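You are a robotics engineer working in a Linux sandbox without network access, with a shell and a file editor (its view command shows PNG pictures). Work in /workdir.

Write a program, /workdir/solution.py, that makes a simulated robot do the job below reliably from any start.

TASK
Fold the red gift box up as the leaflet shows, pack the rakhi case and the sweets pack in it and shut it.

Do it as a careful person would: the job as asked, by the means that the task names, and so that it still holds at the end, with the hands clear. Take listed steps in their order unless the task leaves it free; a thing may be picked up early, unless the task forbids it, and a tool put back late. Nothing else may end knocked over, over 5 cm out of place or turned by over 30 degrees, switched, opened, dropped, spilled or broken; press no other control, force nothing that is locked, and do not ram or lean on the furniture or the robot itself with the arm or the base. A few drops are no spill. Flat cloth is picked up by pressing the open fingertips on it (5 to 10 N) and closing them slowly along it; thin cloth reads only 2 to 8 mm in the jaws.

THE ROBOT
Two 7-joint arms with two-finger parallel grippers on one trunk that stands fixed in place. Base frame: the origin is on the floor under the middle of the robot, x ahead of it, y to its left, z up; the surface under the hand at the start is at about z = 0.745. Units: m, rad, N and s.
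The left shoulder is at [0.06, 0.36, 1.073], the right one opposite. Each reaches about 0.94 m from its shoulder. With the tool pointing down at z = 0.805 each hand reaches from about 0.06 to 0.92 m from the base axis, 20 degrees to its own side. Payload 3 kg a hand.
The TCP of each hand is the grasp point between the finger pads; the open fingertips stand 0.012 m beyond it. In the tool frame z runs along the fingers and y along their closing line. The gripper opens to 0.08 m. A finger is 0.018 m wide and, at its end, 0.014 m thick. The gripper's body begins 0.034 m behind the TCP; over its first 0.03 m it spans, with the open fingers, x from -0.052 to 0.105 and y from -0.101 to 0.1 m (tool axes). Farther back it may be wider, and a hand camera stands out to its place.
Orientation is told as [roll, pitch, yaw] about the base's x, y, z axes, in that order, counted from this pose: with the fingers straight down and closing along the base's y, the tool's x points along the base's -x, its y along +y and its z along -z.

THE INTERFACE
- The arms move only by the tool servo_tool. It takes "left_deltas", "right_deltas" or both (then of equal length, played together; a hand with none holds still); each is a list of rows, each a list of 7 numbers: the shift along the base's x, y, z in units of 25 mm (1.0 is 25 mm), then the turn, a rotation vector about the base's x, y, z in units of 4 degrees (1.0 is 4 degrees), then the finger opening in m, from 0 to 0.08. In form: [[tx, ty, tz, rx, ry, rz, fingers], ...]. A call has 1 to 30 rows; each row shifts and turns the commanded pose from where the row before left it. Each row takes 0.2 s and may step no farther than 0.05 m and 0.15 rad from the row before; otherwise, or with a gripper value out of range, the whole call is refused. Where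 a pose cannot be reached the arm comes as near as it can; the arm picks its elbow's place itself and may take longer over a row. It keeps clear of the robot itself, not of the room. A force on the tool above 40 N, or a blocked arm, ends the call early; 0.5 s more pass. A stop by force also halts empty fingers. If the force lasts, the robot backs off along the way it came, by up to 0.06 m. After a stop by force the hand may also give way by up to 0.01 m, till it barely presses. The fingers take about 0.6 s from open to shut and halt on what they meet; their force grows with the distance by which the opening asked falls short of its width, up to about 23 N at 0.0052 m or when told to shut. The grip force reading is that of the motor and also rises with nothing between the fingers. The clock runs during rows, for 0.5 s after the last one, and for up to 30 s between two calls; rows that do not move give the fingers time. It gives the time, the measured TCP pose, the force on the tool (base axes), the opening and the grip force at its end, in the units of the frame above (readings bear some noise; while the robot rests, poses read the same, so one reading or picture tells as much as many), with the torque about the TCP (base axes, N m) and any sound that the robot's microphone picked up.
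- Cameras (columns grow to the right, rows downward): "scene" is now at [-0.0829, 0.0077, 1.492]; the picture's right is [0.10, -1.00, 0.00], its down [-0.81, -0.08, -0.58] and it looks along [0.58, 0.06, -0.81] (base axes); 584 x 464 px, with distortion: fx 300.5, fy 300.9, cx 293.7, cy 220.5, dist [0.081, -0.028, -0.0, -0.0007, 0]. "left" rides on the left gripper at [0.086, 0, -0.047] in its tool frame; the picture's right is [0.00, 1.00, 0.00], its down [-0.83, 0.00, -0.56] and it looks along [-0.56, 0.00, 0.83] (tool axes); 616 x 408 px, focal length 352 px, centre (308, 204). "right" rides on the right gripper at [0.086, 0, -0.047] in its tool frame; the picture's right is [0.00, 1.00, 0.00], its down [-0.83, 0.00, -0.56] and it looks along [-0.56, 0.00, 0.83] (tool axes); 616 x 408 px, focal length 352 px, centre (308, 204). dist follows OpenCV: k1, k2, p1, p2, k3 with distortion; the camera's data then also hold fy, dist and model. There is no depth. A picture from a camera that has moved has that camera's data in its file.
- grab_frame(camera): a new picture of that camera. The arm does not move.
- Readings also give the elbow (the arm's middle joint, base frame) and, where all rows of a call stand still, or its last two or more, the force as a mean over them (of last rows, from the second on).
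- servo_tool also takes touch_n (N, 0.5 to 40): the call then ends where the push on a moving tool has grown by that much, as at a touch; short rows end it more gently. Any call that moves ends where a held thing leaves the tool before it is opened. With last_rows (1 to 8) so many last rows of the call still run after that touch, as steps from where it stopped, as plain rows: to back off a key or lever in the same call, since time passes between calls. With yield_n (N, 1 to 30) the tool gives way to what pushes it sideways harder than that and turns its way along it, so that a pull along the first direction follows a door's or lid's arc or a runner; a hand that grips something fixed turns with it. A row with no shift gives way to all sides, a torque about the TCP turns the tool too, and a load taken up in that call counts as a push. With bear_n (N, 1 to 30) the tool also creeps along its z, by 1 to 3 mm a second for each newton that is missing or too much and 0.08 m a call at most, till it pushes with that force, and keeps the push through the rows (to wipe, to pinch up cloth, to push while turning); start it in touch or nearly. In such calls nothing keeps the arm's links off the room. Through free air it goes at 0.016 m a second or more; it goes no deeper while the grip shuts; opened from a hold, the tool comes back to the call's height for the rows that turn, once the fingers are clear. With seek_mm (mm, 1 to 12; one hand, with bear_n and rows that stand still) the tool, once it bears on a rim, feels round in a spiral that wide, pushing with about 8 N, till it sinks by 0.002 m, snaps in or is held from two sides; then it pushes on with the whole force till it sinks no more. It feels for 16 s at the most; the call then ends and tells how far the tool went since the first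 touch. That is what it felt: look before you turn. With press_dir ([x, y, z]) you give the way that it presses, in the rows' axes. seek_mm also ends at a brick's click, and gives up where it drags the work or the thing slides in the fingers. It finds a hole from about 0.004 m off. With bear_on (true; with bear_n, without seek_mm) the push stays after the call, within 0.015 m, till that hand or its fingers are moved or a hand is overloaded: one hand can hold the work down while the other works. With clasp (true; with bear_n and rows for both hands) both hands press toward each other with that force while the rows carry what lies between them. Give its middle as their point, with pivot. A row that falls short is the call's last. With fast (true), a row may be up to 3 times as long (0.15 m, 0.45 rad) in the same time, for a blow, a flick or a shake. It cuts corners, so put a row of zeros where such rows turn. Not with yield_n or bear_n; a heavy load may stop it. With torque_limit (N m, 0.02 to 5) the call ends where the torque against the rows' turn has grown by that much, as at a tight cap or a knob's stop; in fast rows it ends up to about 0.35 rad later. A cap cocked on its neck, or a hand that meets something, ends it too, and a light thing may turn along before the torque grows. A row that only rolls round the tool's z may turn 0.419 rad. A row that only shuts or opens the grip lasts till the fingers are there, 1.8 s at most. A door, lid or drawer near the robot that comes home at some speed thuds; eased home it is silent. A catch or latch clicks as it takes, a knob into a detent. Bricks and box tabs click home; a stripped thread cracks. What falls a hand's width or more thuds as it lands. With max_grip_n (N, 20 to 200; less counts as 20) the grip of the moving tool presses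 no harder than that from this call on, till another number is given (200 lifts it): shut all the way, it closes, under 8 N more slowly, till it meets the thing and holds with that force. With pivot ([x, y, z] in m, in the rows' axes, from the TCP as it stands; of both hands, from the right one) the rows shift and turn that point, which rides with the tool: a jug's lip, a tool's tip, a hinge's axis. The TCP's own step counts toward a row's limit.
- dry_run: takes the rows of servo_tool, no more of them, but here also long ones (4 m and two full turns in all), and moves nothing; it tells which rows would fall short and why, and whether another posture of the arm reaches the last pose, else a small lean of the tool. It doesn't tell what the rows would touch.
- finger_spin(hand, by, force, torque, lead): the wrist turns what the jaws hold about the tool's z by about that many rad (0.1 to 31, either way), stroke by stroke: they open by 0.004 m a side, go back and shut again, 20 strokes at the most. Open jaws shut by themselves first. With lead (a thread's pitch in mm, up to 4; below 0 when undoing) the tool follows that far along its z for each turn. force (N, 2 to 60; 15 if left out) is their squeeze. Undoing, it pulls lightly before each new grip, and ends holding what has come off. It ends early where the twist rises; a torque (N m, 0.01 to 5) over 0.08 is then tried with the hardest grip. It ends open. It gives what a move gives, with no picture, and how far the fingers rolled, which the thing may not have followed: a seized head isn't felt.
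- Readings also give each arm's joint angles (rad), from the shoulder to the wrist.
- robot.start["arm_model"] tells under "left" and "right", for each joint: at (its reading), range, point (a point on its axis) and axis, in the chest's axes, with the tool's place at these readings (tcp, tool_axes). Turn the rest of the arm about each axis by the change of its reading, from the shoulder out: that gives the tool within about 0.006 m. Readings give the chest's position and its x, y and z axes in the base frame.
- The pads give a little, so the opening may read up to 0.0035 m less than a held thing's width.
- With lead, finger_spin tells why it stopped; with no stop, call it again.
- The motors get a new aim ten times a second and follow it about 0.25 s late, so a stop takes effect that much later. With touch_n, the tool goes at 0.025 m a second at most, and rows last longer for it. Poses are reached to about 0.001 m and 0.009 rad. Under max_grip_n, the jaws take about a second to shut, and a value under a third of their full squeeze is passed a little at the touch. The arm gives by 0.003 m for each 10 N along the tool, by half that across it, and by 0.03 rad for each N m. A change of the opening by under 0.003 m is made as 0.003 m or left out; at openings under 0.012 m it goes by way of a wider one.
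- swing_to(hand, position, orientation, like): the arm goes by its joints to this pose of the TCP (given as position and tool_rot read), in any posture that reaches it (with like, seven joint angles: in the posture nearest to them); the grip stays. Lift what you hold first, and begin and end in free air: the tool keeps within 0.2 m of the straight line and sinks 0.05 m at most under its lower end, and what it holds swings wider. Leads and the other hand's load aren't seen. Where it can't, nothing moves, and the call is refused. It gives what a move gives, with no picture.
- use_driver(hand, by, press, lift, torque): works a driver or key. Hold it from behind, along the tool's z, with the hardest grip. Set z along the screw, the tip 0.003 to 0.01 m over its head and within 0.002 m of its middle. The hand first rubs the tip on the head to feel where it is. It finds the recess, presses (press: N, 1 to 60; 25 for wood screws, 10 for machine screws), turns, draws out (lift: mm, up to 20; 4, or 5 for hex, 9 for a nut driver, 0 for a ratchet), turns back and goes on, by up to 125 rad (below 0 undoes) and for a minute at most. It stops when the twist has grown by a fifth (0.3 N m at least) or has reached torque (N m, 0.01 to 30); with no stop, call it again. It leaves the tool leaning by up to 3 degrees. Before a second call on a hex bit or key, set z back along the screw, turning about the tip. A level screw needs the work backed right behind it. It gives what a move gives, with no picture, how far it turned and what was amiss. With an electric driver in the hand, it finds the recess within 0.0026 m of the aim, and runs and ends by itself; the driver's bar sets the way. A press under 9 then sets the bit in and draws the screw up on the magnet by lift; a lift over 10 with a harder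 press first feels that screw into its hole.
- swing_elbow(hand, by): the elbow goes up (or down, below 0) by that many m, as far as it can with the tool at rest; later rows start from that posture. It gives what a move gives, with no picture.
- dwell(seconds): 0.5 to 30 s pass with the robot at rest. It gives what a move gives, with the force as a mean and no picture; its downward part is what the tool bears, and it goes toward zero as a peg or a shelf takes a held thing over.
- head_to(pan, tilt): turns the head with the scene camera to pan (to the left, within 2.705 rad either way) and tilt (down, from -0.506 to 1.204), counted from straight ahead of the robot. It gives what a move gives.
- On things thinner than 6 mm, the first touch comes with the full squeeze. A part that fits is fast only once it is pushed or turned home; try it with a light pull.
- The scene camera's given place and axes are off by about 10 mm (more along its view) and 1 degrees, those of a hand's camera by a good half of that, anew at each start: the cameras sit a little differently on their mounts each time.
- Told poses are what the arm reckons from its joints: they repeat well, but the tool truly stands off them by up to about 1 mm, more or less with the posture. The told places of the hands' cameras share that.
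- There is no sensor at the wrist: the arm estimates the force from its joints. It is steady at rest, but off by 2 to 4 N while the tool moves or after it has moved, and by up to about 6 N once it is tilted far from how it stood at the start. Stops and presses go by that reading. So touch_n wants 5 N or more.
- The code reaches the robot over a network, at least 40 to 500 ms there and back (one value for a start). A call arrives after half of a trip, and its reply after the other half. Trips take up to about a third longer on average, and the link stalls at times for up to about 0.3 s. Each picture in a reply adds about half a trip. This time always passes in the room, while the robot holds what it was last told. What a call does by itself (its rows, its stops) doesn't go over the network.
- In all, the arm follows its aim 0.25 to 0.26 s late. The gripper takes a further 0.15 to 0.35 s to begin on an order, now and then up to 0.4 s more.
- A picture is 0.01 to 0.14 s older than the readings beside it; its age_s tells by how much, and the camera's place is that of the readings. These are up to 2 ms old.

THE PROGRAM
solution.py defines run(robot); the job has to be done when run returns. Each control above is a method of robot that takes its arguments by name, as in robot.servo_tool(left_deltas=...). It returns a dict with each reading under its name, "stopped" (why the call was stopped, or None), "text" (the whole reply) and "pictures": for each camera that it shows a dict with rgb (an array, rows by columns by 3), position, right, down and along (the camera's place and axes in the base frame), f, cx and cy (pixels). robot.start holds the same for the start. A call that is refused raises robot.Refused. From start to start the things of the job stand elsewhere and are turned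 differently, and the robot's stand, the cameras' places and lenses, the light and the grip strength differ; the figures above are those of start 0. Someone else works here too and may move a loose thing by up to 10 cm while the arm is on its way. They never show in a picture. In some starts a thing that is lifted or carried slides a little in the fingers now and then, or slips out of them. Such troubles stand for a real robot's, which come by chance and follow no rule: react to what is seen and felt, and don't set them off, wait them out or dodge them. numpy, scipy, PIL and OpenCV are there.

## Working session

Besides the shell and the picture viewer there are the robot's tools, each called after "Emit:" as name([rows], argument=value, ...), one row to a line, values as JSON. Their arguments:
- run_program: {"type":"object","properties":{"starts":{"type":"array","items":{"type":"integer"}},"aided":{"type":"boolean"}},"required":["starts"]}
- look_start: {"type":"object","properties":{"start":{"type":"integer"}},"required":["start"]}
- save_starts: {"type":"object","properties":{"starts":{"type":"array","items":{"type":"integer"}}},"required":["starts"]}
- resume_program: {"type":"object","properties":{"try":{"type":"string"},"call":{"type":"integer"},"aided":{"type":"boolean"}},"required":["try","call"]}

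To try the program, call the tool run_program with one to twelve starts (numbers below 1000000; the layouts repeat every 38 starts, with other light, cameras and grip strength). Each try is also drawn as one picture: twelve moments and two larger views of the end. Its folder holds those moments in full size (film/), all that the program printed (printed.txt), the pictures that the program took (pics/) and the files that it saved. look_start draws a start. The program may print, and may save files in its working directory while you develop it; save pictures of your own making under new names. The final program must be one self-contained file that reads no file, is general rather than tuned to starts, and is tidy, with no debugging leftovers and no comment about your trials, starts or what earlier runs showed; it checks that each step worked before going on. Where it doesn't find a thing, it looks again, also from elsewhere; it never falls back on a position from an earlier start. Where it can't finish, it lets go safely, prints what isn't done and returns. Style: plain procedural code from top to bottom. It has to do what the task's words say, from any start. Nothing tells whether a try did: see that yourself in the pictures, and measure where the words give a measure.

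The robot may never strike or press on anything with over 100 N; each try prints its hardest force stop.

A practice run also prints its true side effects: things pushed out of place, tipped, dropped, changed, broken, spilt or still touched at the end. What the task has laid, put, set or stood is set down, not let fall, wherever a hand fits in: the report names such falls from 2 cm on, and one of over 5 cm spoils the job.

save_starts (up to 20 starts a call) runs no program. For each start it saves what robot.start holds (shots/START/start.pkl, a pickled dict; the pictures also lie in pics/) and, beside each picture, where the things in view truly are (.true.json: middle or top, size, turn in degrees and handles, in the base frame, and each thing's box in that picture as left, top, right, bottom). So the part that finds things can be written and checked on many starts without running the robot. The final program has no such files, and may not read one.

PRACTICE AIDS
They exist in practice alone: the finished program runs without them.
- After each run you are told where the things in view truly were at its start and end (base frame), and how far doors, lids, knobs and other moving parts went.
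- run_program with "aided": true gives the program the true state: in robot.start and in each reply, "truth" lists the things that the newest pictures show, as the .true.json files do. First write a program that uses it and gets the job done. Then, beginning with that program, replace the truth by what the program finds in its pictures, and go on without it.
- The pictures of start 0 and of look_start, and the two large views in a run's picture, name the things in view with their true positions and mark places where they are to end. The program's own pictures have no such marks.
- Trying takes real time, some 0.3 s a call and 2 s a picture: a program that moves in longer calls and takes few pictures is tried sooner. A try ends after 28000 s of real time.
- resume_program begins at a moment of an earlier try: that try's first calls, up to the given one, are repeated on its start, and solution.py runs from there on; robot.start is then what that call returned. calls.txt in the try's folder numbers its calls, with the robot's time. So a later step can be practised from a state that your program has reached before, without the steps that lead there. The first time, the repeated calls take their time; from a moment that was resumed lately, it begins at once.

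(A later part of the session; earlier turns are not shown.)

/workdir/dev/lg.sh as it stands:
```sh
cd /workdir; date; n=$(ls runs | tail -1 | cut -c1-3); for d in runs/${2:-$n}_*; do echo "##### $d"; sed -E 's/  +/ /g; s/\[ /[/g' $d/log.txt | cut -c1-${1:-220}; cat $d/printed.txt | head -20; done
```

```bash
cd /workdir && cat src/b_vision.py
```

```text
# ---------------------------------------------------------------- seeing

def make_view(name, picture):
    """A picture with its colours balanced on the pale table, and how red each pixel is."""
    rgb = picture["rgb"].astype(np.float32) + 4
    if name not in white:
        pixels = rgb.reshape(-1, 3)
        pale = pixels[(pixels.min(1) > 0.65 * pixels.max(1)) & (pixels.max(1) > 70) & (pixels.max(1) < 250)]
        white[name] = np.median(pale / pale[:, 1:2], axis=0)
    rgb /= white[name]
    red, green, blue = cv2.split(rgb)
    tint = cv2.GaussianBlur(green - blue, (0, 0), 1.0)
    redness = np.maximum(red - green - 1.3 * np.abs(tint), 0)
    return dict(picture, name=name, rgb=rgb, redness=redness, purity=cv2.GaussianBlur(redness / (red + 6), (0, 0), 0.7),
                place=1000 * np.array(picture["position"]), rows=rgb.shape[0] - (4 if name == "scene" else 80),
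                axes=np.column_stack([picture["right"], picture["down"], picture["along"]]))


def snap(robot, name):
    return make_view(name, robot.grab_frame(camera=name)["pictures"][name])


def camera_pose(view, state):
    offset = np.array([state[view["name"], i] for i in range(6)])
    return view["place"] + view["axes"] @ offset[:3], view["axes"] @ turn(offset[3:], 1)


def project(view, state, points):
    place, axes = camera_pose(view, state)
    local = (points - place) @ axes
    flat = local[..., :2] / np.maximum(local[..., 2:], 1)
    if "dist" in view:
        k1, k2, p1, p2, k3 = view["dist"]
        x, y = np.moveaxis(np.clip(flat, -1.6, 1.6), -1, 0)
        r = x * x + y * y
        radial = 1 + r * (k1 + r * (k2 + r * k3))
        flat = np.stack([x * radial + 2 * p1 * x * y + p2 * (r + 2 * x * x),
                         y * radial + p1 * (r + 2 * y * y) + 2 * p2 * x * y], axis=-1)
    return flat * (view["f"], view.get("fy", view["f"])) + (view["cx"], view["cy"])


def in_view(view, pixels):
    return (pixels > 3).all(-1) & (pixels < (view["rgb"].shape[1] - 4, view["rows"])).all(-1)


def read(image, pixels):
    pixels = pixels.astype(np.float32)
    return cv2.remap(image, pixels[..., 0], pixels[..., 1], cv2.INTER_LINEAR)


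def outline_marks():
    """Points along the rims of both faces of all panels: panel, place, direction, way out, face, is it a cut edge."""
    marks = []
    for index, (parent, outline, creases) in enumerate(PANELS.values()):
        for edge, (start, end) in enumerate(zip(outline, np.roll(outline, -1, axis=0))):
            length = np.linalg.norm(end - start)
            along = (end - start) / length
            count = max(1, int(length / 6))
            for distance in (np.arange(count) + 0.5) * length / count:
                for face in (-1, 1):
                    marks.append((index, (*(start + along * distance), CARD / 2 * (1 + face)), (*along, 0),
                                  (along[1], -along[0], 0), (0, 0, face), edge not in creases))
    return [np.array(column) for column in zip(*marks)]


MARK_PANEL, MARK_PLACE, MARK_ALONG, MARK_OUT, MARK_FACE, MARK_CUT = outline_marks()


def panel_frames(state):
    """The turn and the shift that take each panel from the flat blank to its place in the base frame."""
    frames = {}
    for name, (parent, outline, _) in PANELS.items():
        if parent is None:
            frames[name] = turn(Z, state["yaw"]), np.array([state["x"], state["y"], TABLE])
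            continue
        crease = np.append(outline[1] - outline[0], 0)
        hinge = np.append(outline[0], CARD / 2)
        fold = turn(crease / np.linalg.norm(crease), state[name])
        axes, shift = frames[parent]
        frames[name] = axes @ fold, shift + axes @ (hinge - fold @ hinge)
    return np.array([axes for axes, _ in frames.values()]), np.array([shift for _, shift in frames.values()])


def placed(frames, marks, vectors=None):
    """Marks, or vectors that belong to them, in the base frame."""
    panel = MARK_PANEL[marks]
    turned = np.einsum("nij,nj->ni", frames[0][panel], (MARK_PLACE if vectors is None else vectors)[marks])
    return turned + frames[1][panel] if vectors is None else turned


def first_hit(frames, eye, points):
    """Where the rays from the eye through the points first meet the card, as a share of the way to each point."""
    nearest = np.full(len(points), np.inf)
    for (_, outline, _), axes, shift in zip(PANELS.values(), *frames):
        start, rays = (eye - shift) @ axes, (points - eye) @ axes
        share = ((CARD if start[2] > CARD / 2 else 0) - start[2]) / (rays[:, 2] + 1e-9)
        edges = np.roll(outline, -1, axis=0) - outline
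        offsets = (start[:2] + share[:, None] * rays[:, :2])[:, None] - outline
        inside = (edges[:, 0] * offsets[..., 1] - edges[:, 1] * offsets[..., 0] > -1e-6).all(1)
        nearest = np.where(inside & (share > 0), np.minimum(nearest, share), nearest)
    return nearest


def visible_marks(view, state, parts, stripes):
    """The marks at which red has to end in this view, their pixels, and the way out of the red there.

    Red ends at the box's silhouette and, with stripes, also where a brown cut edge faces the camera."""
    frames = panel_frames(state)
    eye = camera_pose(view, state)[0]
    marks = np.flatnonzero(np.isin(MARK_PANEL, [list(PANELS).index(name) for name in parts]))
    points = placed(frames, marks)
    sight = (eye - points) / np.linalg.norm(eye - points, axis=1, keepdims=True)
    marks = marks[((placed(frames, marks, MARK_FACE) * sight).sum(1) > 0.1) & in_view(view, project(view, state, points))]
    points, out = placed(frames, marks), placed(frames, marks, MARK_OUT)
    distance = np.linalg.norm(eye - points, axis=1)
    sight = (eye - points) / distance[:, None]
    across = np.cross(sight, placed(frames, marks, MARK_ALONG))
    across *= np.sign((across * out).sum(1, keepdims=True)) / np.linalg.norm(across, axis=1, keepdims=True)
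    pixel_size = distance / view["f"]
    beside = points + across * (2 + 2 * pixel_size)[:, None]
    behind = first_hit(frames, eye, beside)
    stripe = stripes & MARK_CUT[marks] & (CARD * (out * sight).sum(1) > 1.6 * pixel_size) & (behind > 1 + 3 / distance)
    keep = (first_hit(frames, eye, points) > 1 - 1 / distance) & (np.isinf(behind) | stripe)
    pixels = project(view, state, points[keep])
    along = project(view, state, (points + placed(frames, marks, MARK_ALONG))[keep]) - pixels
    normal = along[:, ::-1] * (1, -1) / np.linalg.norm(along, axis=1, keepdims=True)
    normal *= np.sign((normal * (project(view, state, beside[keep]) - pixels)).sum(1, keepdims=True))
    return marks[keep], pixels, normal


def red_ends(view, pixels, normal, reach):
    """How far out along each normal the red ends, within reach pixels (nan where it does not)."""
    if len(pixels) == 0:
        return np.zeros(0)
    steps = np.arange(-reach - 2.5, reach + 2.6, 0.5)
    line = pixels[:, None] + steps[:, None] * normal[:, None]
    redness, purity = read(view["redness"], line), read(view["purity"], line)
    drop = redness[:, 2:-6] + redness[:, 3:-5] - redness[:, 5:-3] - redness[:, 6:-2]
    real = (purity[:, :-8] > 0.3) & (np.minimum(purity[:, 8:], purity[:, 6:-2]) < 0.62 * purity[:, :-8])
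    real &= in_view(view, line[:, 4:-4])
    peak = (real & (drop > 0))[:, 1:-1] & (drop[:, 1:-1] >= drop[:, :-2]) & (drop[:, 1:-1] > drop[:, 2:])
    steps = steps[5:-5]
    best = np.argmax(peak * drop[:, 1:-1] / (1 + (steps / reach) ** 2), axis=1)
    rows = np.arange(len(pixels))
    before, top, after = (drop[rows, best + i] for i in range(3))
    found = steps[best] + 0.25 * (before - after) / np.minimum(before - 2 * top + after, -1e-3)
    return np.where(peak[rows, best], found, np.nan)


def agreement(views, state, parts=PANELS, reach=2.0):
    """How many of the expected edge points the pictures bear out, and how many there are."""
    found = np.concatenate([red_ends(view, *visible_marks(view, state, parts, True)[1:], reach) for view in views])
    return np.nansum(np.maximum(1 - 0.5 * (found / reach) ** 2, 0)), len(found)


def fit(views, state, free, parts=PANELS, reaches=(10, 5, 3, 2)):
    """Changes the free values (name: how far it may be off) till the model's edges lie on those in the pictures."""
    start, spread = np.array([state[key] for key in free]), np.array(list(free.values()))

    def with_change(change):
        return {**state, **dict(zip(free, start + change * spread))}

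    def misses(change, matches, scale):
        trial = with_change(change)
        frames = panel_frames(trial)
        miss = np.concatenate([((project(view, trial, placed(frames, marks)) - target) * normal).sum(1)
                               for view, marks, target, normal in matches])
        return np.concatenate([0.5 * miss / np.sqrt(np.sqrt(1 + (miss / scale) ** 2)), change])

    change = np.zeros(len(free))
    for reach in reaches:
        matches = []
        for view in views:
            marks, pixels, normal = visible_marks(view, with_change(change), parts, reach <= 3)
            found = red_ends(view, pixels, normal, reach)
            ok = np.isfinite(found)
            matches.append((view, marks[ok], pixels[ok] + found[ok, None] * normal[ok], normal[ok]))
        change = least_squares(misses, change, args=(matches, reach / 5), diff_step=None, max_nfev=8).x
    return with_change(change)


def search(views, state, parts, shift, angle):
    """The place and turn of the box, within shift and angle, at which most of it falls on red."""
    frames = panel_frames({**state, "x": 0, "y": 0, "yaw": 0})
    marks = np.flatnonzero(np.isin(MARK_PANEL, [list(PANELS).index(name) for name in parts]))[::7]
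    points = placed(frames, marks) - 3 * placed(frames, marks, MARK_OUT)
    while shift > 8:
        blur = [cv2.GaussianBlur((view["purity"] > 0.3).astype(np.float32), (0, 0), shift / (60 if view["name"] == "scene" else 25) + 0.5)
                for view in views]
        steps = np.linspace(-shift, shift, 25)
        grid = np.stack(np.meshgrid(state["x"] + steps, state["y"] + steps, [0]), axis=-1).reshape(-1, 1, 3)
        best = -1, None
        for yaw in state["yaw"] + np.linspace(-angle, angle, 31 if angle > 60 else 11):
            score = sum(read(red, project(view, state, grid + points @ turn(Z, yaw).T)).mean(1) for view, red in zip(views, blur))
            if score.max() > best[0]:
                best = score.max(), {"x": grid[score.argmax(), 0, 0], "y": grid[score.argmax(), 0, 1], "yaw": wrapped(yaw)}
        state = {**state, **best[1]}
        shift, angle = shift / 7, min(angle / 3, 14)
    return state


def with_children(*names):
    family = list(names)
    for name, (parent, _, _) in PANELS.items():
        if parent in family and name not in family:
            family.append(name)
    return family


def scan(views, state, crease, low, high):
    """The state with the crease at the angle, between low and high, that the pictures bear out best."""
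    parts = with_children(crease) if crease in ("back wall", "lid") else [crease]
    angles = np.arange(low, high + 1, 1.0 if len(parts) > 1 else 2.5)
    scores = [agreement(views, {**state, crease: angle}, parts) for angle in angles]
    best = int(np.argmax([found - 0.3 * expected for found, expected in scores]))
    return fit(views, {**state, crease: angles[best]}, {crease: 3.0}, parts, reaches=(3, 2))


def locate(views, changed):
    """Updates the box's pose and angles; changed gives the range of each crease that has just been worked.

    Returns the share of the expected edges that are seen."""
    unsure = with_children(*changed)
    steady = [name for name in PANELS if name not in unsure]
    state = fit(views, known, POSE, steady, reaches=(14, 7, 3))
    for crease, (low, high) in changed.items():
        state = scan(views, state, crease, low, high)
    bent = {name: 1.5 for name in PANELS if state[name] != 0}
    state = fit(views, state, {**POSE, **bent}, reaches=(3, 2))
    found, expected = agreement(views, state)
    if found > max(0.45 * expected, 40):
        known.update(state)
    return found / max(expected, 90)


def mount_errors(*cameras):
    return {(camera, i): (6.0 if i < 3 else 0.6) * (2 if camera == "scene" else 1) for camera in cameras for i in range(6)}


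def find_blank(view):
    """The flat blank's rough pose in the head's picture, or None. Its ends look much alike, so both are tried."""
    first = search([view], {**known, "x": 520.0, "y": 0.0, "yaw": 0.0}, PANELS, 320, 180)
    lid_end = 126 * unit(first["yaw"] + 90)
    second = {**first, "x": first["x"] + lid_end[0], "y": first["y"] + lid_end[1], "yaw": wrapped(first["yaw"] + 180)}
    fits = [fit([view], search([view], state, PANELS, 50, 14), {**POSE, **mount_errors("scene")}, reaches=(6, 4, 3, 2))
            for state in (first, second)]
    scores = [agreement([view], state, reach=1.5) for state in fits]
    best = int(scores[1][0] > scores[0][0])
    return fits[best] if scores[best][0] > max(0.6 * scores[best][1], 80) else None


def find_table_edge(view):
    """The x of the table's near edge: the farthest sharp line that runs across in front of the robot."""
    xs, ys = np.arange(150, 470, 2.0), np.arange(-380, 380, 8.0)
    shade = np.log(view["rgb"][..., 1])
    strength = np.zeros(len(xs) - 3)
    for slope in np.linspace(-0.06, 0.06, 25):
        points = np.stack(np.broadcast_arrays(xs[:, None] + slope * ys, ys, TABLE), axis=-1)
        strip = read(shade, project(view, known, points))
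        strength = np.maximum(strength, np.percentile(np.abs(strip[3:] - strip[:-3]), 40, axis=1))
    lines = np.flatnonzero(strength > 0.07)
    if len(lines) == 0:
        return None
    near = max(lines[-1] - 4, 0)
    return xs[near + np.argmax(strength[near:])] + 3


def on_plane(view, pixels, height):
    """Where the rays through these pixels meet the level plane at this height over the table."""
    flat = (np.array(pixels, float) - (view["cx"], view["cy"])) / (view["f"], view.get("fy", view["f"]))
    if "dist" in view:
        flat = cv2.undistortPoints(flat[:, None], np.eye(3), np.array(view["dist"]))[:, 0]
    place, axes = camera_pose(view, known)
    rays = np.column_stack([flat, np.ones(len(flat))]) @ axes.T
    return place + rays * (TABLE + height - place[2]) / rays[:, 2:]


def find_pack(view, name, base=0.0):
    """x, y and the direction of the long side of a pack that lies flat at this height, or None."""
    red, green, blue = cv2.split(np.log(cv2.GaussianBlur(view["rgb"], (0, 0), 0.6)))
    colour = (blue - green > 0.27) & (red - green > 0.15) if name == "rakhi case" else (green - red > 0.25) & (green - blue > 0.08)
    colour = cv2.morphologyEx(colour.astype(np.uint8), cv2.MORPH_CLOSE, np.ones((5, 5), np.uint8))
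    blobs = cv2.findContours(colour, cv2.RETR_EXTERNAL, cv2.CHAIN_APPROX_SIMPLE)[0]
    length, width, height = PACKS[name]
    corners = np.array([(a * length / 2, b * width / 2, c) for a in (-1, 1) for b in (-1, 1) for c in (0, height)])

    def misfit(pose, seen):
        pixels = project(view, known, corners @ turn(Z, pose[2]).T + (pose[0], pose[1], TABLE + base))
        hull = cv2.convexHull(pixels.astype(np.float32))
        common = cv2.intersectConvexConvex(hull, seen)[0]
        return 1 - common / (cv2.contourArea(hull) + cv2.contourArea(seen) - common)

    for blob in sorted(blobs, key=cv2.contourArea, reverse=True)[:3]:
        if cv2.contourArea(blob) < 40:
            break
        cells = (blob.reshape(-1, 1, 2) + 0.5 * np.array([(1, 0), (-1, 0), (0, 1), (0, -1)])).reshape(-1, 2)
        seen = cv2.convexHull(cells.astype(np.float32))
        middle = cv2.minAreaRect(on_plane(view, seen[:, 0], base + height / 2)[:, :2].astype(np.float32))[0]
        guess = np.array(min(((*middle, angle) for angle in range(0, 180, 6)), key=lambda pose: misfit(pose, seen)))
        best = minimize(misfit, guess, args=(seen,), method="Nelder-Mead",
                        options={"initial_simplex": guess + 4 * np.vstack([np.zeros(3), np.eye(3)]), "xatol": 0.05})
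        if best.fun < (0.38 if view["name"] == "scene" else 0.2):
            return best.x
    return None
```

```bash
cd /workdir && bash dev/lg.sh 260 049 | head -150; ls runs/049_start16
```

```text
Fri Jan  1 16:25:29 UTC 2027
##### runs/049_start16
== step 0 look_around t=0 call=0
== step 1 clear_table t=40 call=17
 #19 pack scene rakhi case [540.1 320.2 67.9] [0.1 2.2]
 #21 pack left rakhi case [539.1 316.9 67.9] [-0.9 -1.1]
 #22 pick l[265.3 -123.8 60.9] F[0.6 2. 1.6] w79.9 
 #23 pack left rakhi case [539.4 317.2 68. ] [-0.6 -0.8]
 #24 pick l[265.7 -123.8 30.8] F[-0.2 1.3 0.9] w79.9 
 #25 pick l[265.8 -124.3 7. ] F[0.5 0.5 0.6] w79.9 
 #26 jaws l[265.9 -124.3 6.7] F[0.3 0.9 0.4] w40.9 
 #27 pick l[266.1 -124.5 14.2] F[-0. 0.9 0.8] w40.9 
 #28 carry l[381.6 -57.7 14. ] F[0.7 0.1 1.2] w40.9 
 #32 pack scene rakhi case [418.5 376.1 2.4] [0.5 1.1]
 #34 pack scene sweets pack [512.8 -196.4 33. ] [2.8 -0.4]
 #36 pack right sweets pack [509.8 -195.2 35.7] [-0.2 0.8]
 #37 pick r[-139.8 189.7 60.1] F[-1.5 1.2 -0.7] w79.9 
 #38 pack right sweets pack [509.6 -194.9 35.8] [-0.4 1.1]
 #39 pick r[-139.6 189.7 30.8] F[-1.6 1.4 0.7] w79.9 
 #40 pick r[-139.8 189.9 5.8] F[-1.1 1.2 0.1] w79.9 
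 #41 jaws r[-139.8 189.9 6. ] F[-1.1 1.2 0.4] w49.1 
 #42 pick r[-139.9 190.1 14.4] F[-1.6 1.9 -1.7] w49.1 
 #43 carry r[-236.2 366.9 14.4] F[0.7 1.3 -1. ] w49.1 
 #47 pack scene sweets pack [420.5 -377.1 -1.7] [2.5 -2.1]
== step 2 square_up t=101 call=47
 #49 glance glance<approach True [0.7 -0.1 -0.2] box(587,27,124) err(-0.6,-0.5,0.3)
 #50 pin r[-0.8 56.4 14.8] F[-1.8 1.2 -0.6] w79.9 
 #51 pin r[-0.2 56.7 3.1] F[-1.5 2.5 2.6] w79.9 
 #54 square_up r[15.6 72.2 2.9] F[2.1 0.9 14.9] w79.7 
 #55 lift_off r[15.5 74.1 10.2] F[-0.2 1. -0.4] w79.9 
 #56 lift_off r[15.9 73.9 176.7] F[-1. 1.6 0.1] w79.9 
#59 t=127 survey ok=0.02 box(492,48,-151) err(-72.9,15.0,67.3) 0.1s
#59 t=127 survey ok=0.02 box(542,10,-165) err(-22.9,-22.5,53.3) 0.1s
#66 t=137 survey ok=0.14 box(544,35,156) err(-21.1,2.5,14.0) 0.1s
#66 t=137 survey ok=0.90 box(564,33,143) err(-1.3,-0.2,0.5) 0.1s
 #68 glance glance<approach True [0.8 0.3 -0.1] box(564,33,142) err(-0.5,0.1,0.4)
 #69 pin r[0.9 56.1 14.8] F[0. 1.3 0.4] w79.9 
 #70 pin r[-0.1 56.4 3.1] F[0.2 2.2 1.4] w79.9 
 #73 square_up r[15.8 54.3 3. ] F[1.8 1.8 11.6] w79.7 
 #74 lift_off r[16. 55.6 10.2] F[1.3 1.8 -0.4] w79.9 
 #75 lift_off r[16.1 55.3 176.6] F[-0. 2.6 -1.6] w79.9 
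#78 t=163 survey ok=0.01 box(479,37,-133) err(-69.5,1.2,71.4) 0.1s
#78 t=163 survey ok=0.03 box(529,-0,-147) err(-19.5,-36.3,57.4) 0.1s
#85 t=173 survey ok=0.08 box(534,25,174) err(-14.1,-11.3,18.0) 0.1s
#85 t=173 survey ok=0.94 box(547,36,156) err(-0.8,-0.2,0.3) 0.1s
 #87 glance glance<approach True [0.7 0.3 -0. ] box(548,36,156) err(-0.0,0.1,0.3)
 #88 pin r[0.6 55.7 15.8] F[-1.1 2.3 -0.1] w79.9 
 #89 pin r[0.4 55.8 3.4] F[1.2 1.7 2.4] w79.9 
 #92 square_up r[12.6 44.9 2.9] F[2.3 2. 12.9] w79.9 
 #93 lift_off r[12.7 45.4 10.5] F[0.9 1.9 0.1] w79.9 
 #94 lift_off r[12.8 45.2 177.4] F[0.4 2. -0.3] w79.9 
#97 t=200 survey ok=0.04 box(471,26,-119) err(-60.2,-14.6,67.3) 0.1s
#97 t=200 survey ok=0.05 box(521,6,-133) err(-10.2,-35.4,53.3) 0.1s
#104 t=210 survey ok=0.09 box(512,30,-172) err(-19.2,-11.0,13.9) 0.1s
#104 t=210 survey ok=0.94 box(530,41,174) err(-0.9,-0.4,0.4) 0.1s
 #106 glance glance<approach True [0.1 -0.3 0.1] box(530,40,175) err(-0.8,-0.7,0.6)
 #107 pin r[0. 55.3 15.5] F[0.4 2.9 -0.3] w79.9 
 #108 pin r[-0.2 55.2 3.8] F[1.2 1.9 0.5] w79.9 
 #111 square_up r[5.8 41.3 2.9] F[1.2 2.6 13.5] w79.9 
 #112 lift_off r[5.2 41.3 11.2] F[0.4 0.8 -0.8] w79.9 
 #113 lift_off r[5.3 41.7 178.2] F[2.4 2.3 -1.2] w79.9 
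#116 t=236 survey ok=0.02 box(465,10,-100) err(-50.1,-29.1,70.6) 0.1s
#116 t=236 survey ok=0.04 box(515,14,-114) err(-0.1,-24.9,56.6) 0.1s
 NOTE travel<survey the right forearm leant on something, up to 12 N
#123 t=246 survey ok=0.09 box(510,22,-154) err(-5.5,-16.6,17.2) 0.1s
#123 t=246 survey ok=0.95 box(514,39,-170) err(-0.8,-0.4,0.5) 0.1s
 #125 glance glance<approach True [-0.4 -0.1 0.2] box(514,38,-170) err(-1.2,-0.5,0.7)
 #126 pin r[0.7 54.8 15.7] F[1.4 1. 0.2] w79.9 
 #127 pin r[0.6 55.1 3.5] F[0.7 0.6 -1. ] w79.9 
 #130 square_up r[1.2 39.3 3. ] F[3. 2.9 12.4] w79.9 
 #131 lift_off r[1.9 40.3 11.2] F[0.5 0.6 0.5] w79.9 
 #132 lift_off r[2.3 40. 178. ] F[2.8 1.9 -1.9] w79.9 
#135 t=273 survey ok=0.06 box(464,-0,-90) err(-38.0,-33.1,67.2) 0.1s
#135 t=273 survey ok=0.04 box(514,4,-104) err(12.0,-29.0,53.2) 0.1s
 STOP travel<survey stopped in row 8 (right hand): the arm was blocked; the commanded pose is now the measured one
 NOTE travel<survey the right forearm leant on something, up to 41 N
 NOTE travel<survey stopped in row 8 (right hand): the arm was blocked; the commanded pose is now the measured one
FAIL RuntimeError('stopped in row 8 (right hand): the arm was blocked; the commanded pose is now the measured one')
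 NOTE let_go the right forearm leant on something, up to 19 N
 NOTE let_go the right forearm leant on something, up to 22 N
 NOTE travel<let_go the right forearm leant on something, up to 17 N
END box(464,-0,-90) err(-38.0,-33.1,67.2) LS=0 RS=0 LFE=0 RFE=0 LBE=0 RBE=0 FW=0 WT=0 IW=-0 BW=0 LID=-0 LW=0 RW=0 FL=0 edge 299.0
Stopped while laying the blank straight: stopped in row 8 (right hand): the arm was blocked; the commanded pose is now the measured one. Not done: laying the blank straight, raising the sides, turning the ears in, end.
calls.txt
film
film.png
log.txt
pics
printed.txt
solution.py
states.txt
```

```bash
cd /workdir && wc -l dev/lib1.py dev/f1.py dev/f2.py dev/f3.py; cat dev/f2.py dev/f3.py
```

```text
  106 dev/lib1.py
   79 dev/f1.py
   89 dev/f2.py
   34 dev/f3.py
  308 total
def about(P,ax,a,p,R):
    Q=S.B@rv(np.array(ax,float)*D(a))@S.B.T; c=W(*P); return (c+Q@(p-c),Q@R,None)
def grip_front(s,u=45):
    h=HAND[s]; R=ori(90-90*s)
    play({h:[(at(s*u,-73.2,120,R),R,0.04),(at(s*u,-73.2,60,R),R,0.04)]}); assert go(h,at(s*u,-73.2,20,R),v=0.01); go(h,g=0,hold=5); pr('grip',h)
def ungrip(s):
    h=HAND[s]; go(h,g=0.04,hold=4); up(h,0.1)
def pin2(h,cam,u,v,g,n):
    R=ori(cam); play({h:[(at(u,v,110,R),R,g),(at(u,v,14,R),R,g)]}); go(h,at(u,v,3,R),v=0.004); press(h,n)
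def rock(h,P,ax,top):
    p,R,_=S.cmd[h]; o='left' if h=='right' else 'right'
    assert play({h:[about(P,ax,a,p,R) for a in np.linspace(0,top,9)[1:]]},v=0.015,hold=10); angles('top',('scene','right','left'))
    assert play({h:[about(P,ax,a,p,R) for a in np.linspace(top,0.6*top,5)[1:]]},v=0.015); lift_off(o)
    assert play({h:[about(P,ax,a,p,R) for a in np.linspace(0.6*top,0,6)[1:]]},v=0.015); angles('back',('scene','right','left'))
def lift_off(h):
    go(h,pose(S.rep,h)[0]+[0,0,0.012],v=0.004); up(h,0.11)
def edge_pose(h,P,o,r,z,lean):
    o=np.array(o,float); R=ori(0 if h=='right' else 180,lean*o); x=np.array(P)+o*r
    tp=(-9,0,TIP) if o[0] else (0,-13.2*yside(R,o),TIP)
    return (at(x[0],x[1],z,R,tp),R,0)
def flap_pose(h,P,o,L,a,lean,d,sq=0):
    c,n=np.cos(D(a)),np.sin(D(a))
    if a<90-lean: q=(L-sq)*np.array([c,n])+1.5*np.array([n,-c])-d*np.array([np.sin(D(lean)),np.cos(D(lean))])
    else: q=(L-d)*np.array([c,n])+(1.5-sq)*np.array([n,-c])
    return edge_pose(h,P,o,q[0],1.5+q[1],lean)
def fold_flap(h,P,o,L,top=178,wait=0):
    z0=3.3 if o[0] else 4.8
    assert play({h:[edge_pose(h,P,o,L+8,110,10),edge_pose(h,P,o,L+8,14,10)]}); assert go(h,*edge_pose(h,P,o,L+5,z0,10),v=0.004)
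    for x in ((14,10,4.4 if o[0] else 3.5,2),(20,13,4,3),(30,17,4.5,3),(45,17,6,2),(60,17,8,1),(75,17,9,0),(90,17,9,0),(105,17,9,0),(120,17,9,0),(135,17,9,0),(150,17,9,0),(165,12,9,0),(top,8 if top>165 else 17,9,0)):
        if x[0]>top: continue
        assert go(h,*flap_pose(h,P,o,L,*x),v=0.006)
        if x[0] in (30,60,top): pr(str(x[0]),h); angles('',(h,))
    if wait: S.robot.dwell(seconds=wait)
    play({h:[flap_pose(h,P,o,L,a,17,9) for a in np.linspace(top,0.42*top,7)[1:]]},v=0.012)
    go(h,S.cmd[h][0]+S.B@[o[0]*0.02,o[1]*0.02,0.09]); angles('rel',(h,))
def e2(a): return np.array([np.cos(D(a)),np.sin(D(a))])
def lid_pose(b,l,s,lean,gap=0,u=35):
    R=ori(90,(0,lean)); q=np.array([76.5,1.5])+45.1*e2(b)+(1.5+gap)*e2(b+l-90)
    if b+l<90-lean: q=q+143.2*e2(b+l)-(143.2-s)*e2(90-lean)
    else: q=q+s*e2(b+l)
    return (at(u,q[0],q[1],R,(-9,0,TIP)),R,0)
def brace(u=-50):
    R=ori(-90,(0,-32)); P=lambda dz:(at(u,-78,48+dz,R,(-3,0,TIP)),R,0)
    assert play({'left':[P(90),P(10)]}); assert go('left',*P(0),v=0.004); press('left',16); pr('brace','left')
def tilt():
    h='right'; R=ori(0); play({h:[(at(40,-73.2,120,R),R,0.04),(at(40,-73.2,60,R),R,0.04)]}); assert go(h,at(40,-73.2,9,R),v=0.008); go(h,g=0,hold=5); p,R,_=S.cmd[h]
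    assert play({h:[about((0,76.5,1.5),(-1,0,0),x,p,R) for x in np.linspace(0,88,12)[1:]]},v=0.015,hold=10)
    assert play({h:[about((0,76.5,1.5),(-1,0,0),x,p,R) for x in np.linspace(80,0,11)]},v=0.015,hold=2); ungrip(1); go(h,W(220,100,200)); setbox(angles('rest',('scene',)))
def shut(log=(78,84,90,94,98)):
    h='right'
    p,R,_=lid_pose(30,0,123,30,0); p=p+S.B@[0,0.03,0]
    assert play({h:[(W(200,250,200),ori(90),0),(p+[0,0,0.1],R,0),(p,R,0)]})
    go('left',W(-150,-100,170),ori(-90)); brace()
    for x in ((30,0,123,30),(38,0,123,30),(48,5,123,30),(58,10,123,30),(66,14,120,30),(74,19,118,32),(82,24,115,35),(88,26,85,35),(90,30,60,35),(90,38,60,33),(90,46,60,30),(90,54,60,26),(90,62,60,20),(90,70,60,14),(90,78,60,8),(90,84,60,3),(90,90,60,0),(90,94,60,0),(90,98,60,0)):
        ok=go(h,*lid_pose(*x),v=0.008,hold=1)
        if x[1] in log: pr(str(x[:2]),h); angles('',(h,'left'))
        if not ok: return
    up(h,0.015,v=0.004); angles('rel',(h,'left')); up(h,0.1); angles('rel',(h,'left'))
def lid2(b,l,s,lean,deep=0,u=15,g=0.06):
    R=ori(0,(0,lean)); q=np.array([76.5,1.5])+45.1*e2(b)+1.5*e2(b+l-90)
    if b+l<90-lean: q=q+143.2*e2(b+l)-(143.2-s)*e2(90-lean)
    else: q=q+s*e2(b+l)
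    q=q-deep*e2(90-lean/2)
    return (at(u,q[0],q[1],R,(0,-(g*500+13.2)*yside(R,(0,1)),TIP)),R,g)
def tuck_pose(l,f,r,gap=0,u=-20):
    R=ori(-90,(0,-38)); q=np.array([76.5,46.6])+143.2*e2(90+l)+r*e2(90+l+f)+(1.5+gap)*e2(l+f)
    return (at(u,q[0],q[1],R,(-9,0,TIP)),R,0)
def shut2():
    h='right'; L='left'
    def A(tag): pr(tag,h); pr('',L); angles('',(h,L))
    p,R,g=lid2(30,0,130,30); p=p+S.B@[0,0.03,0]
    assert play({h:[(W(200,250,220),ori(0),g),(p+[0,0,0.11],R,g),(p,R,g)]})
    go(L,W(-150,-100,170),ori(-90),0)
    R=ori(-90,(0,-38)); P=lambda dz:(at(-20,-78,48+dz,R,(-4,0,TIP)),R,0)
    assert play({L:[P(90),P(10)]}); assert go(L,*P(0),v=0.004); press(L,16)
    assert play({h:[lid2(*x) for x in ((30,0,130,30),(40,0,130,30),(52,1,130,30),(64,3,128,30),(76,5,126,32),(88,8,122,36),(90,18,108,40),(90,28,90,40),(90,36,80,40),(90,46,80,36))]},v=0.008,hold=1); A('46')
    assert play({L:[P(3),(at(-20,-125,70,R,(-9,0,TIP)),R,0)]},v=0.01)
    assert play({h:[lid2(*x) for x in ((90,54,80,32),(90,62,80,27),(90,68,80,22),(90,72,80,18))]},v=0.008,hold=1); A('72')
    assert go(h,*lid2(90,72,80,18,6),v=0.003,hold=1); A('pin')
    assert go(L,*tuck_pose(72,55,27,6),v=0.01)
    for f in (65,80,95,106):
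        assert go(L,*tuck_pose(72,f,27),v=0.004,hold=1); A('f%d'%f)
    for l,r in ((75,22),(78,15)):
        assert play({h:[lid2(90,l,80,90-l,6)],L:[tuck_pose(l,106,r)]},v=0.003,hold=1); A('l%d'%l)
    go(L,S.cmd[L][0]+S.B@[0,-0.04,0.01],v=0.006); A('off')
    assert play({h:[lid2(90,l,80,90-l,6) for l in (82,86,90,93)]},v=0.004,hold=2); A('home')
    S.robot.dwell(seconds=10)
    up(h,0.015,v=0.003); angles('rel',(h,L)); up(h,0.1); angles('rel',(h,L))
    for i in range(3): S.rep=S.robot.dwell(seconds=20); angles('wait',(h,L))
def carry(h,c,yaw,v=0.015):
    """hand h holds the front wall: slide the box to centre c, yaw (deg)"""
    p,R,_=S.cmd[h]; c0=S.c.copy(); y0=np.arctan2(S.B[1,0],S.B[0,0]); dy=(D(yaw)-y0+np.pi)%(2*np.pi)-np.pi; c=np.array([c[0],c[1],c0[2]])
    assert play({h:[(c0+(c-c0)*t+rv([0,0,dy*t])@(p-c0),rv([0,0,dy*t])@R,None) for t in np.linspace(0,1,9)[1:]]},v=v,w=0.06,hold=2)
    S.c=c; S.B=rv([0,0,D(yaw)])
def hook(l,vr,lean=30,g=0.07,u=0):
    R=ori(0,(0,lean)); lam=D(90-l)
    zs=[46.6+1.5/np.cos(lam)+(76.5-(vr-k*np.cos(D(lean))))*np.tan(lam)-k*np.sin(D(lean)) for k in (g*1000,g*1000+13.2)]
    return (at(u,vr,max(zs),R,(0,g*500*yside(R,(0,1)),TIP)),R,g)
def tuck(l,f,r,gap=0,u=0,lean=30):
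    R=ori(-90,(0,-lean)); q=np.array([76.5,46.6])+143.2*e2(90+l)+r*e2(90+l+f)+(1.5+gap)*e2(l+f)
    return (at(u,q[0],q[1],R,(-9,0,TIP)),R,0.05)
def shut3():
    h='right'; L='left'; g=0.07
    def A(tag): pr(tag,h); pr('',L); angles('',(h,L))
    p,R,_=lid2(30,0,130,30,u=0,g=g); p=p+S.B@[0,0.03,0]
    RB=ori(-90,(0,-30)); P=lambda v,z:(at(0,v,z,RB,(-9,0,TIP)),RB,0.05)
    assert play({h:[(W(0,300,220),ori(0),g),(p+[0,0,0.09],R,g),(p,R,g)],L:[(W(0,-150,170),ori(-90),0.05),P(-95,60),P(-90,32)]})
    assert go(L,*P(-78.5,32),v=0.005)
    for xs in (((30,0,130,30),(40,0,130,30),(52,1,130,30),(64,3,128,30)),((76,5,126,32),(88,8,122,36)),((90,18,108,40),(90,28,90,40)),((90,36,80,40),(90,46,78,36))):
        assert play({h:[lid2(*x,u=0,g=g) for x in xs]},v=0.008,hold=1); angles(str(xs[-1]),(h,L))
    assert play({L:[P(-120,35),P(-125,65)]},v=0.015)
    assert play({h:[hook(56,83,32),hook(64,81),hook(70,80),hook(71,77)]},v=0.005,hold=1); A('hook')
    assert play({L:[tuck(71,55,28,4)]},v=0.01)
    for f in (65,80,95,104):
        assert go(L,*tuck(71,f,28),v=0.004,hold=1); A('f%d'%f)
    for l,r in ((75,23),(78,17)):
        assert play({h:[hook(l,77)],L:[tuck(l,104,r)]},v=0.003,hold=1); A('l%d'%l)
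    go(L,S.cmd[L][0]+S.B@[0,-0.04,0.01],v=0.006); A('off')
    for l in (84,90,94):
        assert go(h,*hook(l,78),v=0.003,hold=2); A('home%d'%l); snd()
    S.robot.dwell(seconds=8)
    go(h,S.cmd[h][0]+S.B@[0,0.006,0.012],v=0.003); angles('rel',(h,L)); go(h,S.cmd[h][0]+S.B@[0,0.04,0.03],v=0.01); go(h,W(0,200,200)); angles('rel',(h,L))
    for i in range(3): S.rep=S.robot.dwell(seconds=20); angles('wait',(h,L))
```

```bash
cd /workdir && cat dev/lib1.py dev/f1.py; cat dev/e17.py dev/e18.py
```

```text
import numpy as np, cv2, time
from scipy.spatial.transform import Rotation as Rot
R0=np.diag([-1.,1,-1])
D=np.radians
def rpy(r): return Rot.from_euler('xyz',r).as_matrix()@R0
def rv(v): return Rot.from_rotvec(v).as_matrix()
def pose(rep,h): return np.array(rep[h+'_position'],float), rpy(rep[h+'_tool_rot'])
class S: pass
np.set_printoptions(suppress=True,precision=1)
def print(*a):
    with open('log.txt','a') as f: f.write(' '.join(str(x) for x in a)+'\n')
def init(robot):
    S.robot=robot; S.strict=False; S.rep=robot.start if 'left_position' in robot.start else robot.dwell(seconds=0.5); S.cmd={}
    S.keys=set(S.rep)
    for h in ('left','right'):
        p,R=pose(S.rep,h); S.cmd[h]=[p,R,S.rep[h+'_gripper_width']]
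def sync(h):
    p,R=pose(S.rep,h); S.cmd[h][0]=p; S.cmd[h][1]=R
def play(paths,v=0.04,w=0.12,hold=0,**k):
    """paths: {hand:[(p,R,g),...]}; None keeps the last value"""
    n=max(len(x) for x in paths.values()); seq={h:[] for h in paths}
    cur={h:list(S.cmd[h]) for h in paths}
    for i in range(n):
        nxt={}; m=1
        for h,x in paths.items():
            t=x[i] if i<len(x) else (None,None,None)
            t=[c if a is None else a for a,c in zip(t,cur[h])]; t[0]=np.array(t[0],float); nxt[h]=t
            r=Rot.from_matrix(t[1]@cur[h][1].T).as_rotvec()
            m=max(m,int(np.ceil(np.linalg.norm(t[0]-cur[h][0])/v-1e-6)),int(np.ceil(np.linalg.norm(r)/w-1e-6)))
        for h,t in nxt.items():
            r=Rot.from_matrix(t[1]@cur[h][1].T).as_rotvec(); d=t[0]-cur[h][0]
            for j in range(1,m+1):
                seq[h].append(([float(a) for a in d/m/0.025]+[float(a) for a in r/m/D(4)]+[float(t[2])],[cur[h][0]+d*j/m,rv(r*j/m)@cur[h][1],t[2]]))
            cur[h]=t
    for h in seq:
        for _ in range(hold): seq[h].append(([0.]*6+[float(cur[h][2])],list(cur[h])))
    N=len(next(iter(seq.values())))
    for i in range(0,N,30):
        S.rep=S.robot.servo_tool(**{h+'_deltas':[a for a,_ in seq[h][i:i+30]] for h in seq},**k)
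        for h in seq: S.cmd[h]=list(seq[h][min(N,i+30)-1][1])
        if S.rep['stopped']:
            if 'touch_n' not in k: print('STOP',S.rep['stopped'])
            for h in S.cmd: sync(h)
            return False
        for l in S.rep['text'].split('\n'):
            if l.split(':')[0] not in S.keys and not 'joints allow' in l and not 'mean' in l and not 'still pressing' in l and not 'stops so far' in l: print('NOTE',l[:300])
        if 'out of reach' in S.rep['text']:
            for h in seq: sync(h)
            if S.strict: raise SystemExit
            return False
    return True
def go(h,p=None,R=None,g=None,**k): return play({h:[(p,R,g)]},**k)
def truth(cams=('scene',)):
    T={}
    for c in cams:
        r=S.robot.grab_frame(camera=c)
        t=r['truth']
        for x in (t['things'] if isinstance(t,dict) else t): T[x['name'].replace('red gift box ','')]=x
    return T
SH={'left side':'LS','right side':'RS','left front ear':'LFE','right front ear':'RFE','left back ear':'LBE','right back ear':'RBE','front wall':'FW','wall top':'WT','inner wall':'IW','back wall':'BW','lid':'LID','left lid wing':'LW','right lid wing':'RW','lid flap':'FL'}
def angles(tag,cams=('scene',),only=None):
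    T=truth(cams); b=T.get('red gift box')
    print('%s t=%.0f'%(tag,S.rep['time_s']),' '.join('%s=%.1f'%(s,T[n]['now']) for n,s in SH.items() if n in T and (abs(T[n]['now'])>0.5 or s==only)), (b['centre'],b['yaw'],b['tilt']) if b else '')
    return T
def setbox(T):
    b=T['red gift box']; S.c=np.array(b['centre'][:2]+[0.745]); y=D(b['yaw'])
    ps=[(np.array(T[n]['pivot'][:2]),q) for n,q in (('lid',(0,.1216)),('back wall',(0,.0766)),('front wall',(0,-.0766)),('wall top',(0,-.1216)),('left side',(-.0815,0)),('right side',(.0815,0)),('lid flap',(0,.2648)),('inner wall',(0,-.1283)),('left lid wing',(-.077,.1933)),('right lid wing',(.077,.1933))) if n in T]
    if not all(abs(x.get('now',0))<2 for n,x in T.items() if n in ('back wall','front wall','lid','wall top')):
        ps=[(p,q) for p,q in ps if abs(q[1])<.1]
    if len(ps)>1:
        A=np.array([p for p,q in ps]);Q=np.array([q for p,q in ps]); a=A-A.mean(0);q=Q-Q.mean(0)
        y=np.arctan2((q[:,0]*a[:,1]-q[:,1]*a[:,0]).sum(),(q*a).sum()); S.c[:2]=A.mean(0)-rv([0,0,y])[:2,:2]@Q.mean(0)
    S.B=rv([0,0,y])
def W(u,v,z): return S.c+S.B@np.array([u,v,z])/1000
def Bx(p): return S.B.T@(np.array(p)-S.c)*1000
def ori(cam,lean=(0,0)):
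    """cam: direction (deg, box frame, 0=+u) of the tool's x; lean: (deg toward +u, deg toward +v) of the hand's top"""
    c=D(cam); R=np.array([[np.cos(c),np.sin(c),0],[np.sin(c),-np.cos(c),0],[0,0,-1.]])
    return S.B@rv([-D(lean[1]),D(lean[0]),0])@R
def at(u,v,z,R,tp=(0,0,12.3)):
    return W(u,v,z)-R@np.array(tp)/1000
def pr(tag,h):
    r=S.rep; p,R=pose(r,h)
    print(tag,h[0],'tip',np.round(Bx(p+R@[0,0,.0123]),1),'err',np.round(S.B.T@(p-S.cmd[h][0])*1000,1),'F',np.round(S.B.T@r.get(h+'_mean force',r[h+'_force']),1),'w',r[h+'_gripper_width'])
def row(a,b,g=0.0):
    return [float(x) for x in (b[0]-a[0])/0.025]+[float(x) for x in Rot.from_matrix(b[1]@a[1].T).as_rotvec()/D(4)]+[g]
def dry(paths):
    k={}
    n=max(len(x) for x in paths.values())
    for h,x in paths.items():
        x=[S.cmd[h]]+list(x)+[x[-1]]*(n-len(x))
        k[h+'_deltas']=[row(a,b,b[2]) for a,b in zip(x,x[1:])]
    return S.robot.dry_run(**k)
HAND={1:'right',-1:'left'}
TIP=12.4
def yside(R,d):
    """sign of the tool's y that points along box direction d=(du,dv)"""
    return np.sign((S.B.T@R)[:2,1]@np.array(d,float))
def pin_pose(s,u,v,z,lean=20,g=0.08):
    R=ori(90-90*s,(s*lean,0)); return (at(u,v,z,R,(9 if lean else 0,0,TIP)),R,g)
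def press(h,n=22,**k):
    """from touching: push down n newtons"""
    d=n/2600; return go(h,S.cmd[h][0]+np.array([-0.3*d,0,-d]),v=0.003,hold=2,**k)
def snd():
    for l in S.rep['text'].split('\n'):
        if 'click' in l or 'sound' in l or 'thud' in l: print('SND',l[:200])
def up(h,dz=0.1,**k): return go(h,S.cmd[h][0]+[0,0,dz],**k)
def pin(s,u,v=0,n=26,z=3,g=0.08):
    h=HAND[s]
    play({h:[pin_pose(s,u,v,110,0,g),pin_pose(s,u,v,z+10,0,g)]}); go(h,*pin_pose(s,u,v,z,0,g),v=0.004); press(h,n)
def unpin(s,u=170):
    h=HAND[s]; p=Bx(pose(S.rep,h)[0]); g=S.cmd[h][2]
    go(h,W(p[0],p[1],p[2]+6),v=0.005); play({h:[(W(p[0],p[1],120),None,g),(W(s*u,p[1],150),None,g)]})
def side_pose(s,a,lean,d,sq=0):
    R=ori(90-90*s,(s*lean,0)); c,n=np.cos(D(a)),np.sin(D(a))
    if a<90-lean:
        q=(45.2-sq)*np.array([c,n])+1.5*np.array([n,-c])-d*np.array([np.sin(D(lean)),np.cos(D(lean))])
    else: q=(45.2-d)*np.array([c,n])+(1.5-sq)*np.array([n,-c])
    return (at(s*(81.5+q[0]),0,1.5+q[1],R,(-9,0,TIP)),R,0)
def fold_side(s,top=158):
    h=HAND[s]; R=ori(90-90*s,(s*10,0))
    play({h:[(at(s*134,0,110,R,(-9,0,TIP)),R,0),(at(s*134,0,12,R,(-9,0,TIP)),R,0)]})
    go(h,at(s*131,0,3.3,R,(-9,0,TIP)),v=0.004)
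    play({h:[side_pose(s,*x) for x in ((10,10,4.4,2),(15,12,4,3),(20,15,4,3),(30,20,4.5,3),(45,20,6,2),(60,20,8,1),(75,20,9,0),(90,20,9,0),(105,20,9,0),(120,20,9,0),(135,20,9,0),(top,20,9,0))]},v=0.006,hold=2)
    S.robot.dwell(seconds=20); pr('side',h); angles('',(h,))
    play({h:[side_pose(s,a,20,9) for a in (140,125,110,95,80,70)]},v=0.012)
    go(h,S.cmd[h][0]+S.B@[s*0.02,0,0.08]); angles('rel',(h,))
def ear_pose(s,t,e,dz=0,sig=84,r=33,lean=10):
    """s: side, t: -1 front, +1 back"""
    R=ori(90-90*s,(s*lean,0)); c,n=np.cos(D(e)),np.sin(D(e))
    a,v,b=-r*n+1.5*c,73+r*c+1.5*n,41
    u=81.5+a*np.sin(D(sig))+b*np.cos(D(sig)); z=1.5+b*np.sin(D(sig))-a*np.cos(D(sig))
    u+=9*np.clip(c/0.35,-1,1)-10*np.tan(D(lean)); v+=13.2*np.clip(n/0.35,-1,1)
    return (at(s*u,t*v,z-10+dz,R),R,0)
def fold_ear(s,t,top=165):
    h=HAND[s]
    play({h:[ear_pose(s,t,-45,70),ear_pose(s,t,-45,25)]})
    assert go(h,*ear_pose(s,t,-45),v=0.008)
    assert play({h:[ear_pose(s,t,e) for e in np.linspace(-30,top,14)]},v=0.008,hold=2); pr('ear',h); pr('',HAND[-s]); angles('',(h,))
    play({h:[ear_pose(s,t,e) for e in np.linspace(top,65,7)[1:]]+[ear_pose(s,t,65,60)]},v=0.015); angles('rel',(h,))
def pad_lift(h,cam,P,out,L,top,back,want=1.4,step=7,g=0.05,log=True):
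    P=np.array(P,float); out=np.array(out,float)
    R=ori(cam,3*out); tp=(0,g*500*yside(R,out),TIP)
    def arc(a,r):
        q=P+out*((L+r)*np.cos(D(a))-L); return (at(q[0],q[1],0.2+(L+r)*np.sin(D(a)),R,tp),R,g)
    p=arc(0,8)[0]
    play({h:[(p+[0,0,0.11],R,g),(p+[0,0,0.012],R,g)]}); go(h,p,v=0.004)
    w0=S.rep[h+'_gripper_width']; r=0; 
    def load(): return (S.rep[h+'_gripper_width']-w0)*1000
    for i in range(6):
        go(h,*arc(0,r),v=0.003,hold=1)
        if abs(load()-want)<0.25: break
        r-=np.clip((want-load())/0.42,-2.5,2.5)
    print('contact r=%.1f w=%.1f'%(r,load()))
    n=int(np.ceil(D(top)*L/step)); path=[]; drift=0
    for a in np.linspace(0,top,n+1)[1:]:
        e=np.clip((want-load())/0.42,-2,2); drift=0.6*drift+0.3*e; r-=0.7*e+drift
        assert go(h,*arc(a,r),v=0.005); path.append((a,r))
        if log: angles('a=%.0f r=%.1f w=%.1f'%(a,r,load()),(h,))
        if load()<0.15: print('LOST'); return False
    play({h:[arc(a,r+2) for a,r in path[::-1] if a>back]+[arc(back,15)]},v=0.008); 
    go(h,S.cmd[h][0]+[0,0,0.05]); angles('rel',(h,)); return True
def nudge(s):
    h=HAND[s]
    assert play({h:[side_pose(s,50,20,-30),side_pose(s,55,20,9)]},v=0.03)
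    assert play({h:[side_pose(s,a,20,9) for a in (70,85,94,85,70,55)]},v=0.008); go(h,W(s*170,0,150)); angles('nudge',(h,))
def front_pose(v,z,lean,g,u=45):
    """leading edge of the rear finger at (v,z)"""
    R=ori(0,(0,-lean)); return (at(u,v,z,R,(0,(g*500+13.2)*yside(R,(0,1)),TIP)),R,g)
def chain_pose(a,lean,d,sq,g):
    c,n=np.cos(D(a)),np.sin(D(a))
    if a<90-lean: q=(97-sq)*np.array([c,n])+1.5*np.array([n,-c])-d*np.array([np.sin(D(lean)),np.cos(D(lean))])
    else: q=(97-d)*np.array([c,n])+(1.5-sq)*np.array([n,-c])
    return front_pose(-76.5-q[0],1.5+q[1],lean,g)
def over_pose(psi,rho,lean,g):
    a=D(psi); v=-76.5+6.7*np.sin(a/2)+rho*np.sin(a)-1.5*np.cos(a); z=46.6+6.7*np.cos(a/2)+rho*np.cos(a)+1.5*np.sin(a)
    return front_pose(v,z,lean,g)
def front_second(u=45):
    h='right'; g=0.05; R=ori(0,(0,-4)); tp=(0,g*500*yside(R,(0,-1)),TIP)
    def P(phi,r): return (at(u,-76.5-r*np.cos(D(phi)),0.6+r*np.sin(D(phi)),R,tp),R,g)
    assert go(h,P(0,106)[0]+[0,0,0.012],R,g); assert go(h,*P(0,104),v=0.004)
    pts=[(0,94.5),(8,93.5),(16,92),(24,90),(32,88),(42,85.5),(52,83),(62,81),(72,80)]
    for x in pts:
        assert go(h,*P(*x),v=0.004); angles('phi%d w=%.4f'%(x[0],S.rep[h+'_gripper_width']),(h,))
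    play({h:[P(a,r+3) for a,r in pts[::-1] if a>20]+[P(20,110)]},v=0.008); angles('rel',(h,))
def run(robot):
    init(robot)
    setbox(angles('start',('scene',)))
    h='right'; g=0.04
    go(h,S.cmd[h][0]+S.B@[0,-0.015,0.0],v=0.01)
    assert play({h:[front_pose(-186,25,5,g),front_pose(-183,7,5,g)]},v=0.006)
    angles('in',(h,))
    for x in ((-168,9,6),(-160,20,9),(-150,33,12),(-135,50,15),(-115,68,15),(-95,78,15),(-75,81,12)):
        ok=go(h,*front_pose(*x,g),v=0.006,hold=1); pr(str(x),h); angles('',(h,))
        if not ok: return
    for x in ((30,33,9),(60,35,3),(90,39,0)):
        ok=go(h,*over_pose(*x,g),v=0.006,hold=1); pr(str(x),h); angles('',(h,))
        if not ok: return
    for x in ((-33,44),(-35,38),(-38,32),(-41,26)):
        ok=go(h,*front_pose(*x,0,g),v=0.004,hold=1); pr(str(x),h); angles('',(h,))
        if not ok: return
    angles('end',('scene','left'))
def run(robot):
    init(robot)
    setbox(angles('start',('scene',)))
    h='right'; R=ori(0)
    S.cmd[h][2]=0.04
    for v,z,g in ((-74,18,0.04),(-72.5,11,0.04),(-71,6,0.04),(-68,6,0.034),(-66,6,0.028),(-68,6,0.022),(-71,6,0.016),(-73,6,0.012),(-73,6,0.0)):
        ok=go(h,at(45,v,z,R),R,g,v=0.004,hold=4); pr(str((z,g)),h); 
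        if 'click' in S.rep['text']: print('CLICK',[l for l in S.rep['text'].split('\n') if 'click' in l])
        angles('',(h,))
        if not ok: return
    go(h,g=0.016,hold=4); angles('open16',(h,))
    go(h,g=0.03,hold=4); angles('open40',(h,))
    up(h,0.1); unpin(-1)
    go(h,W(170,-100,150))
    angles('end',('scene','left','right'))
```

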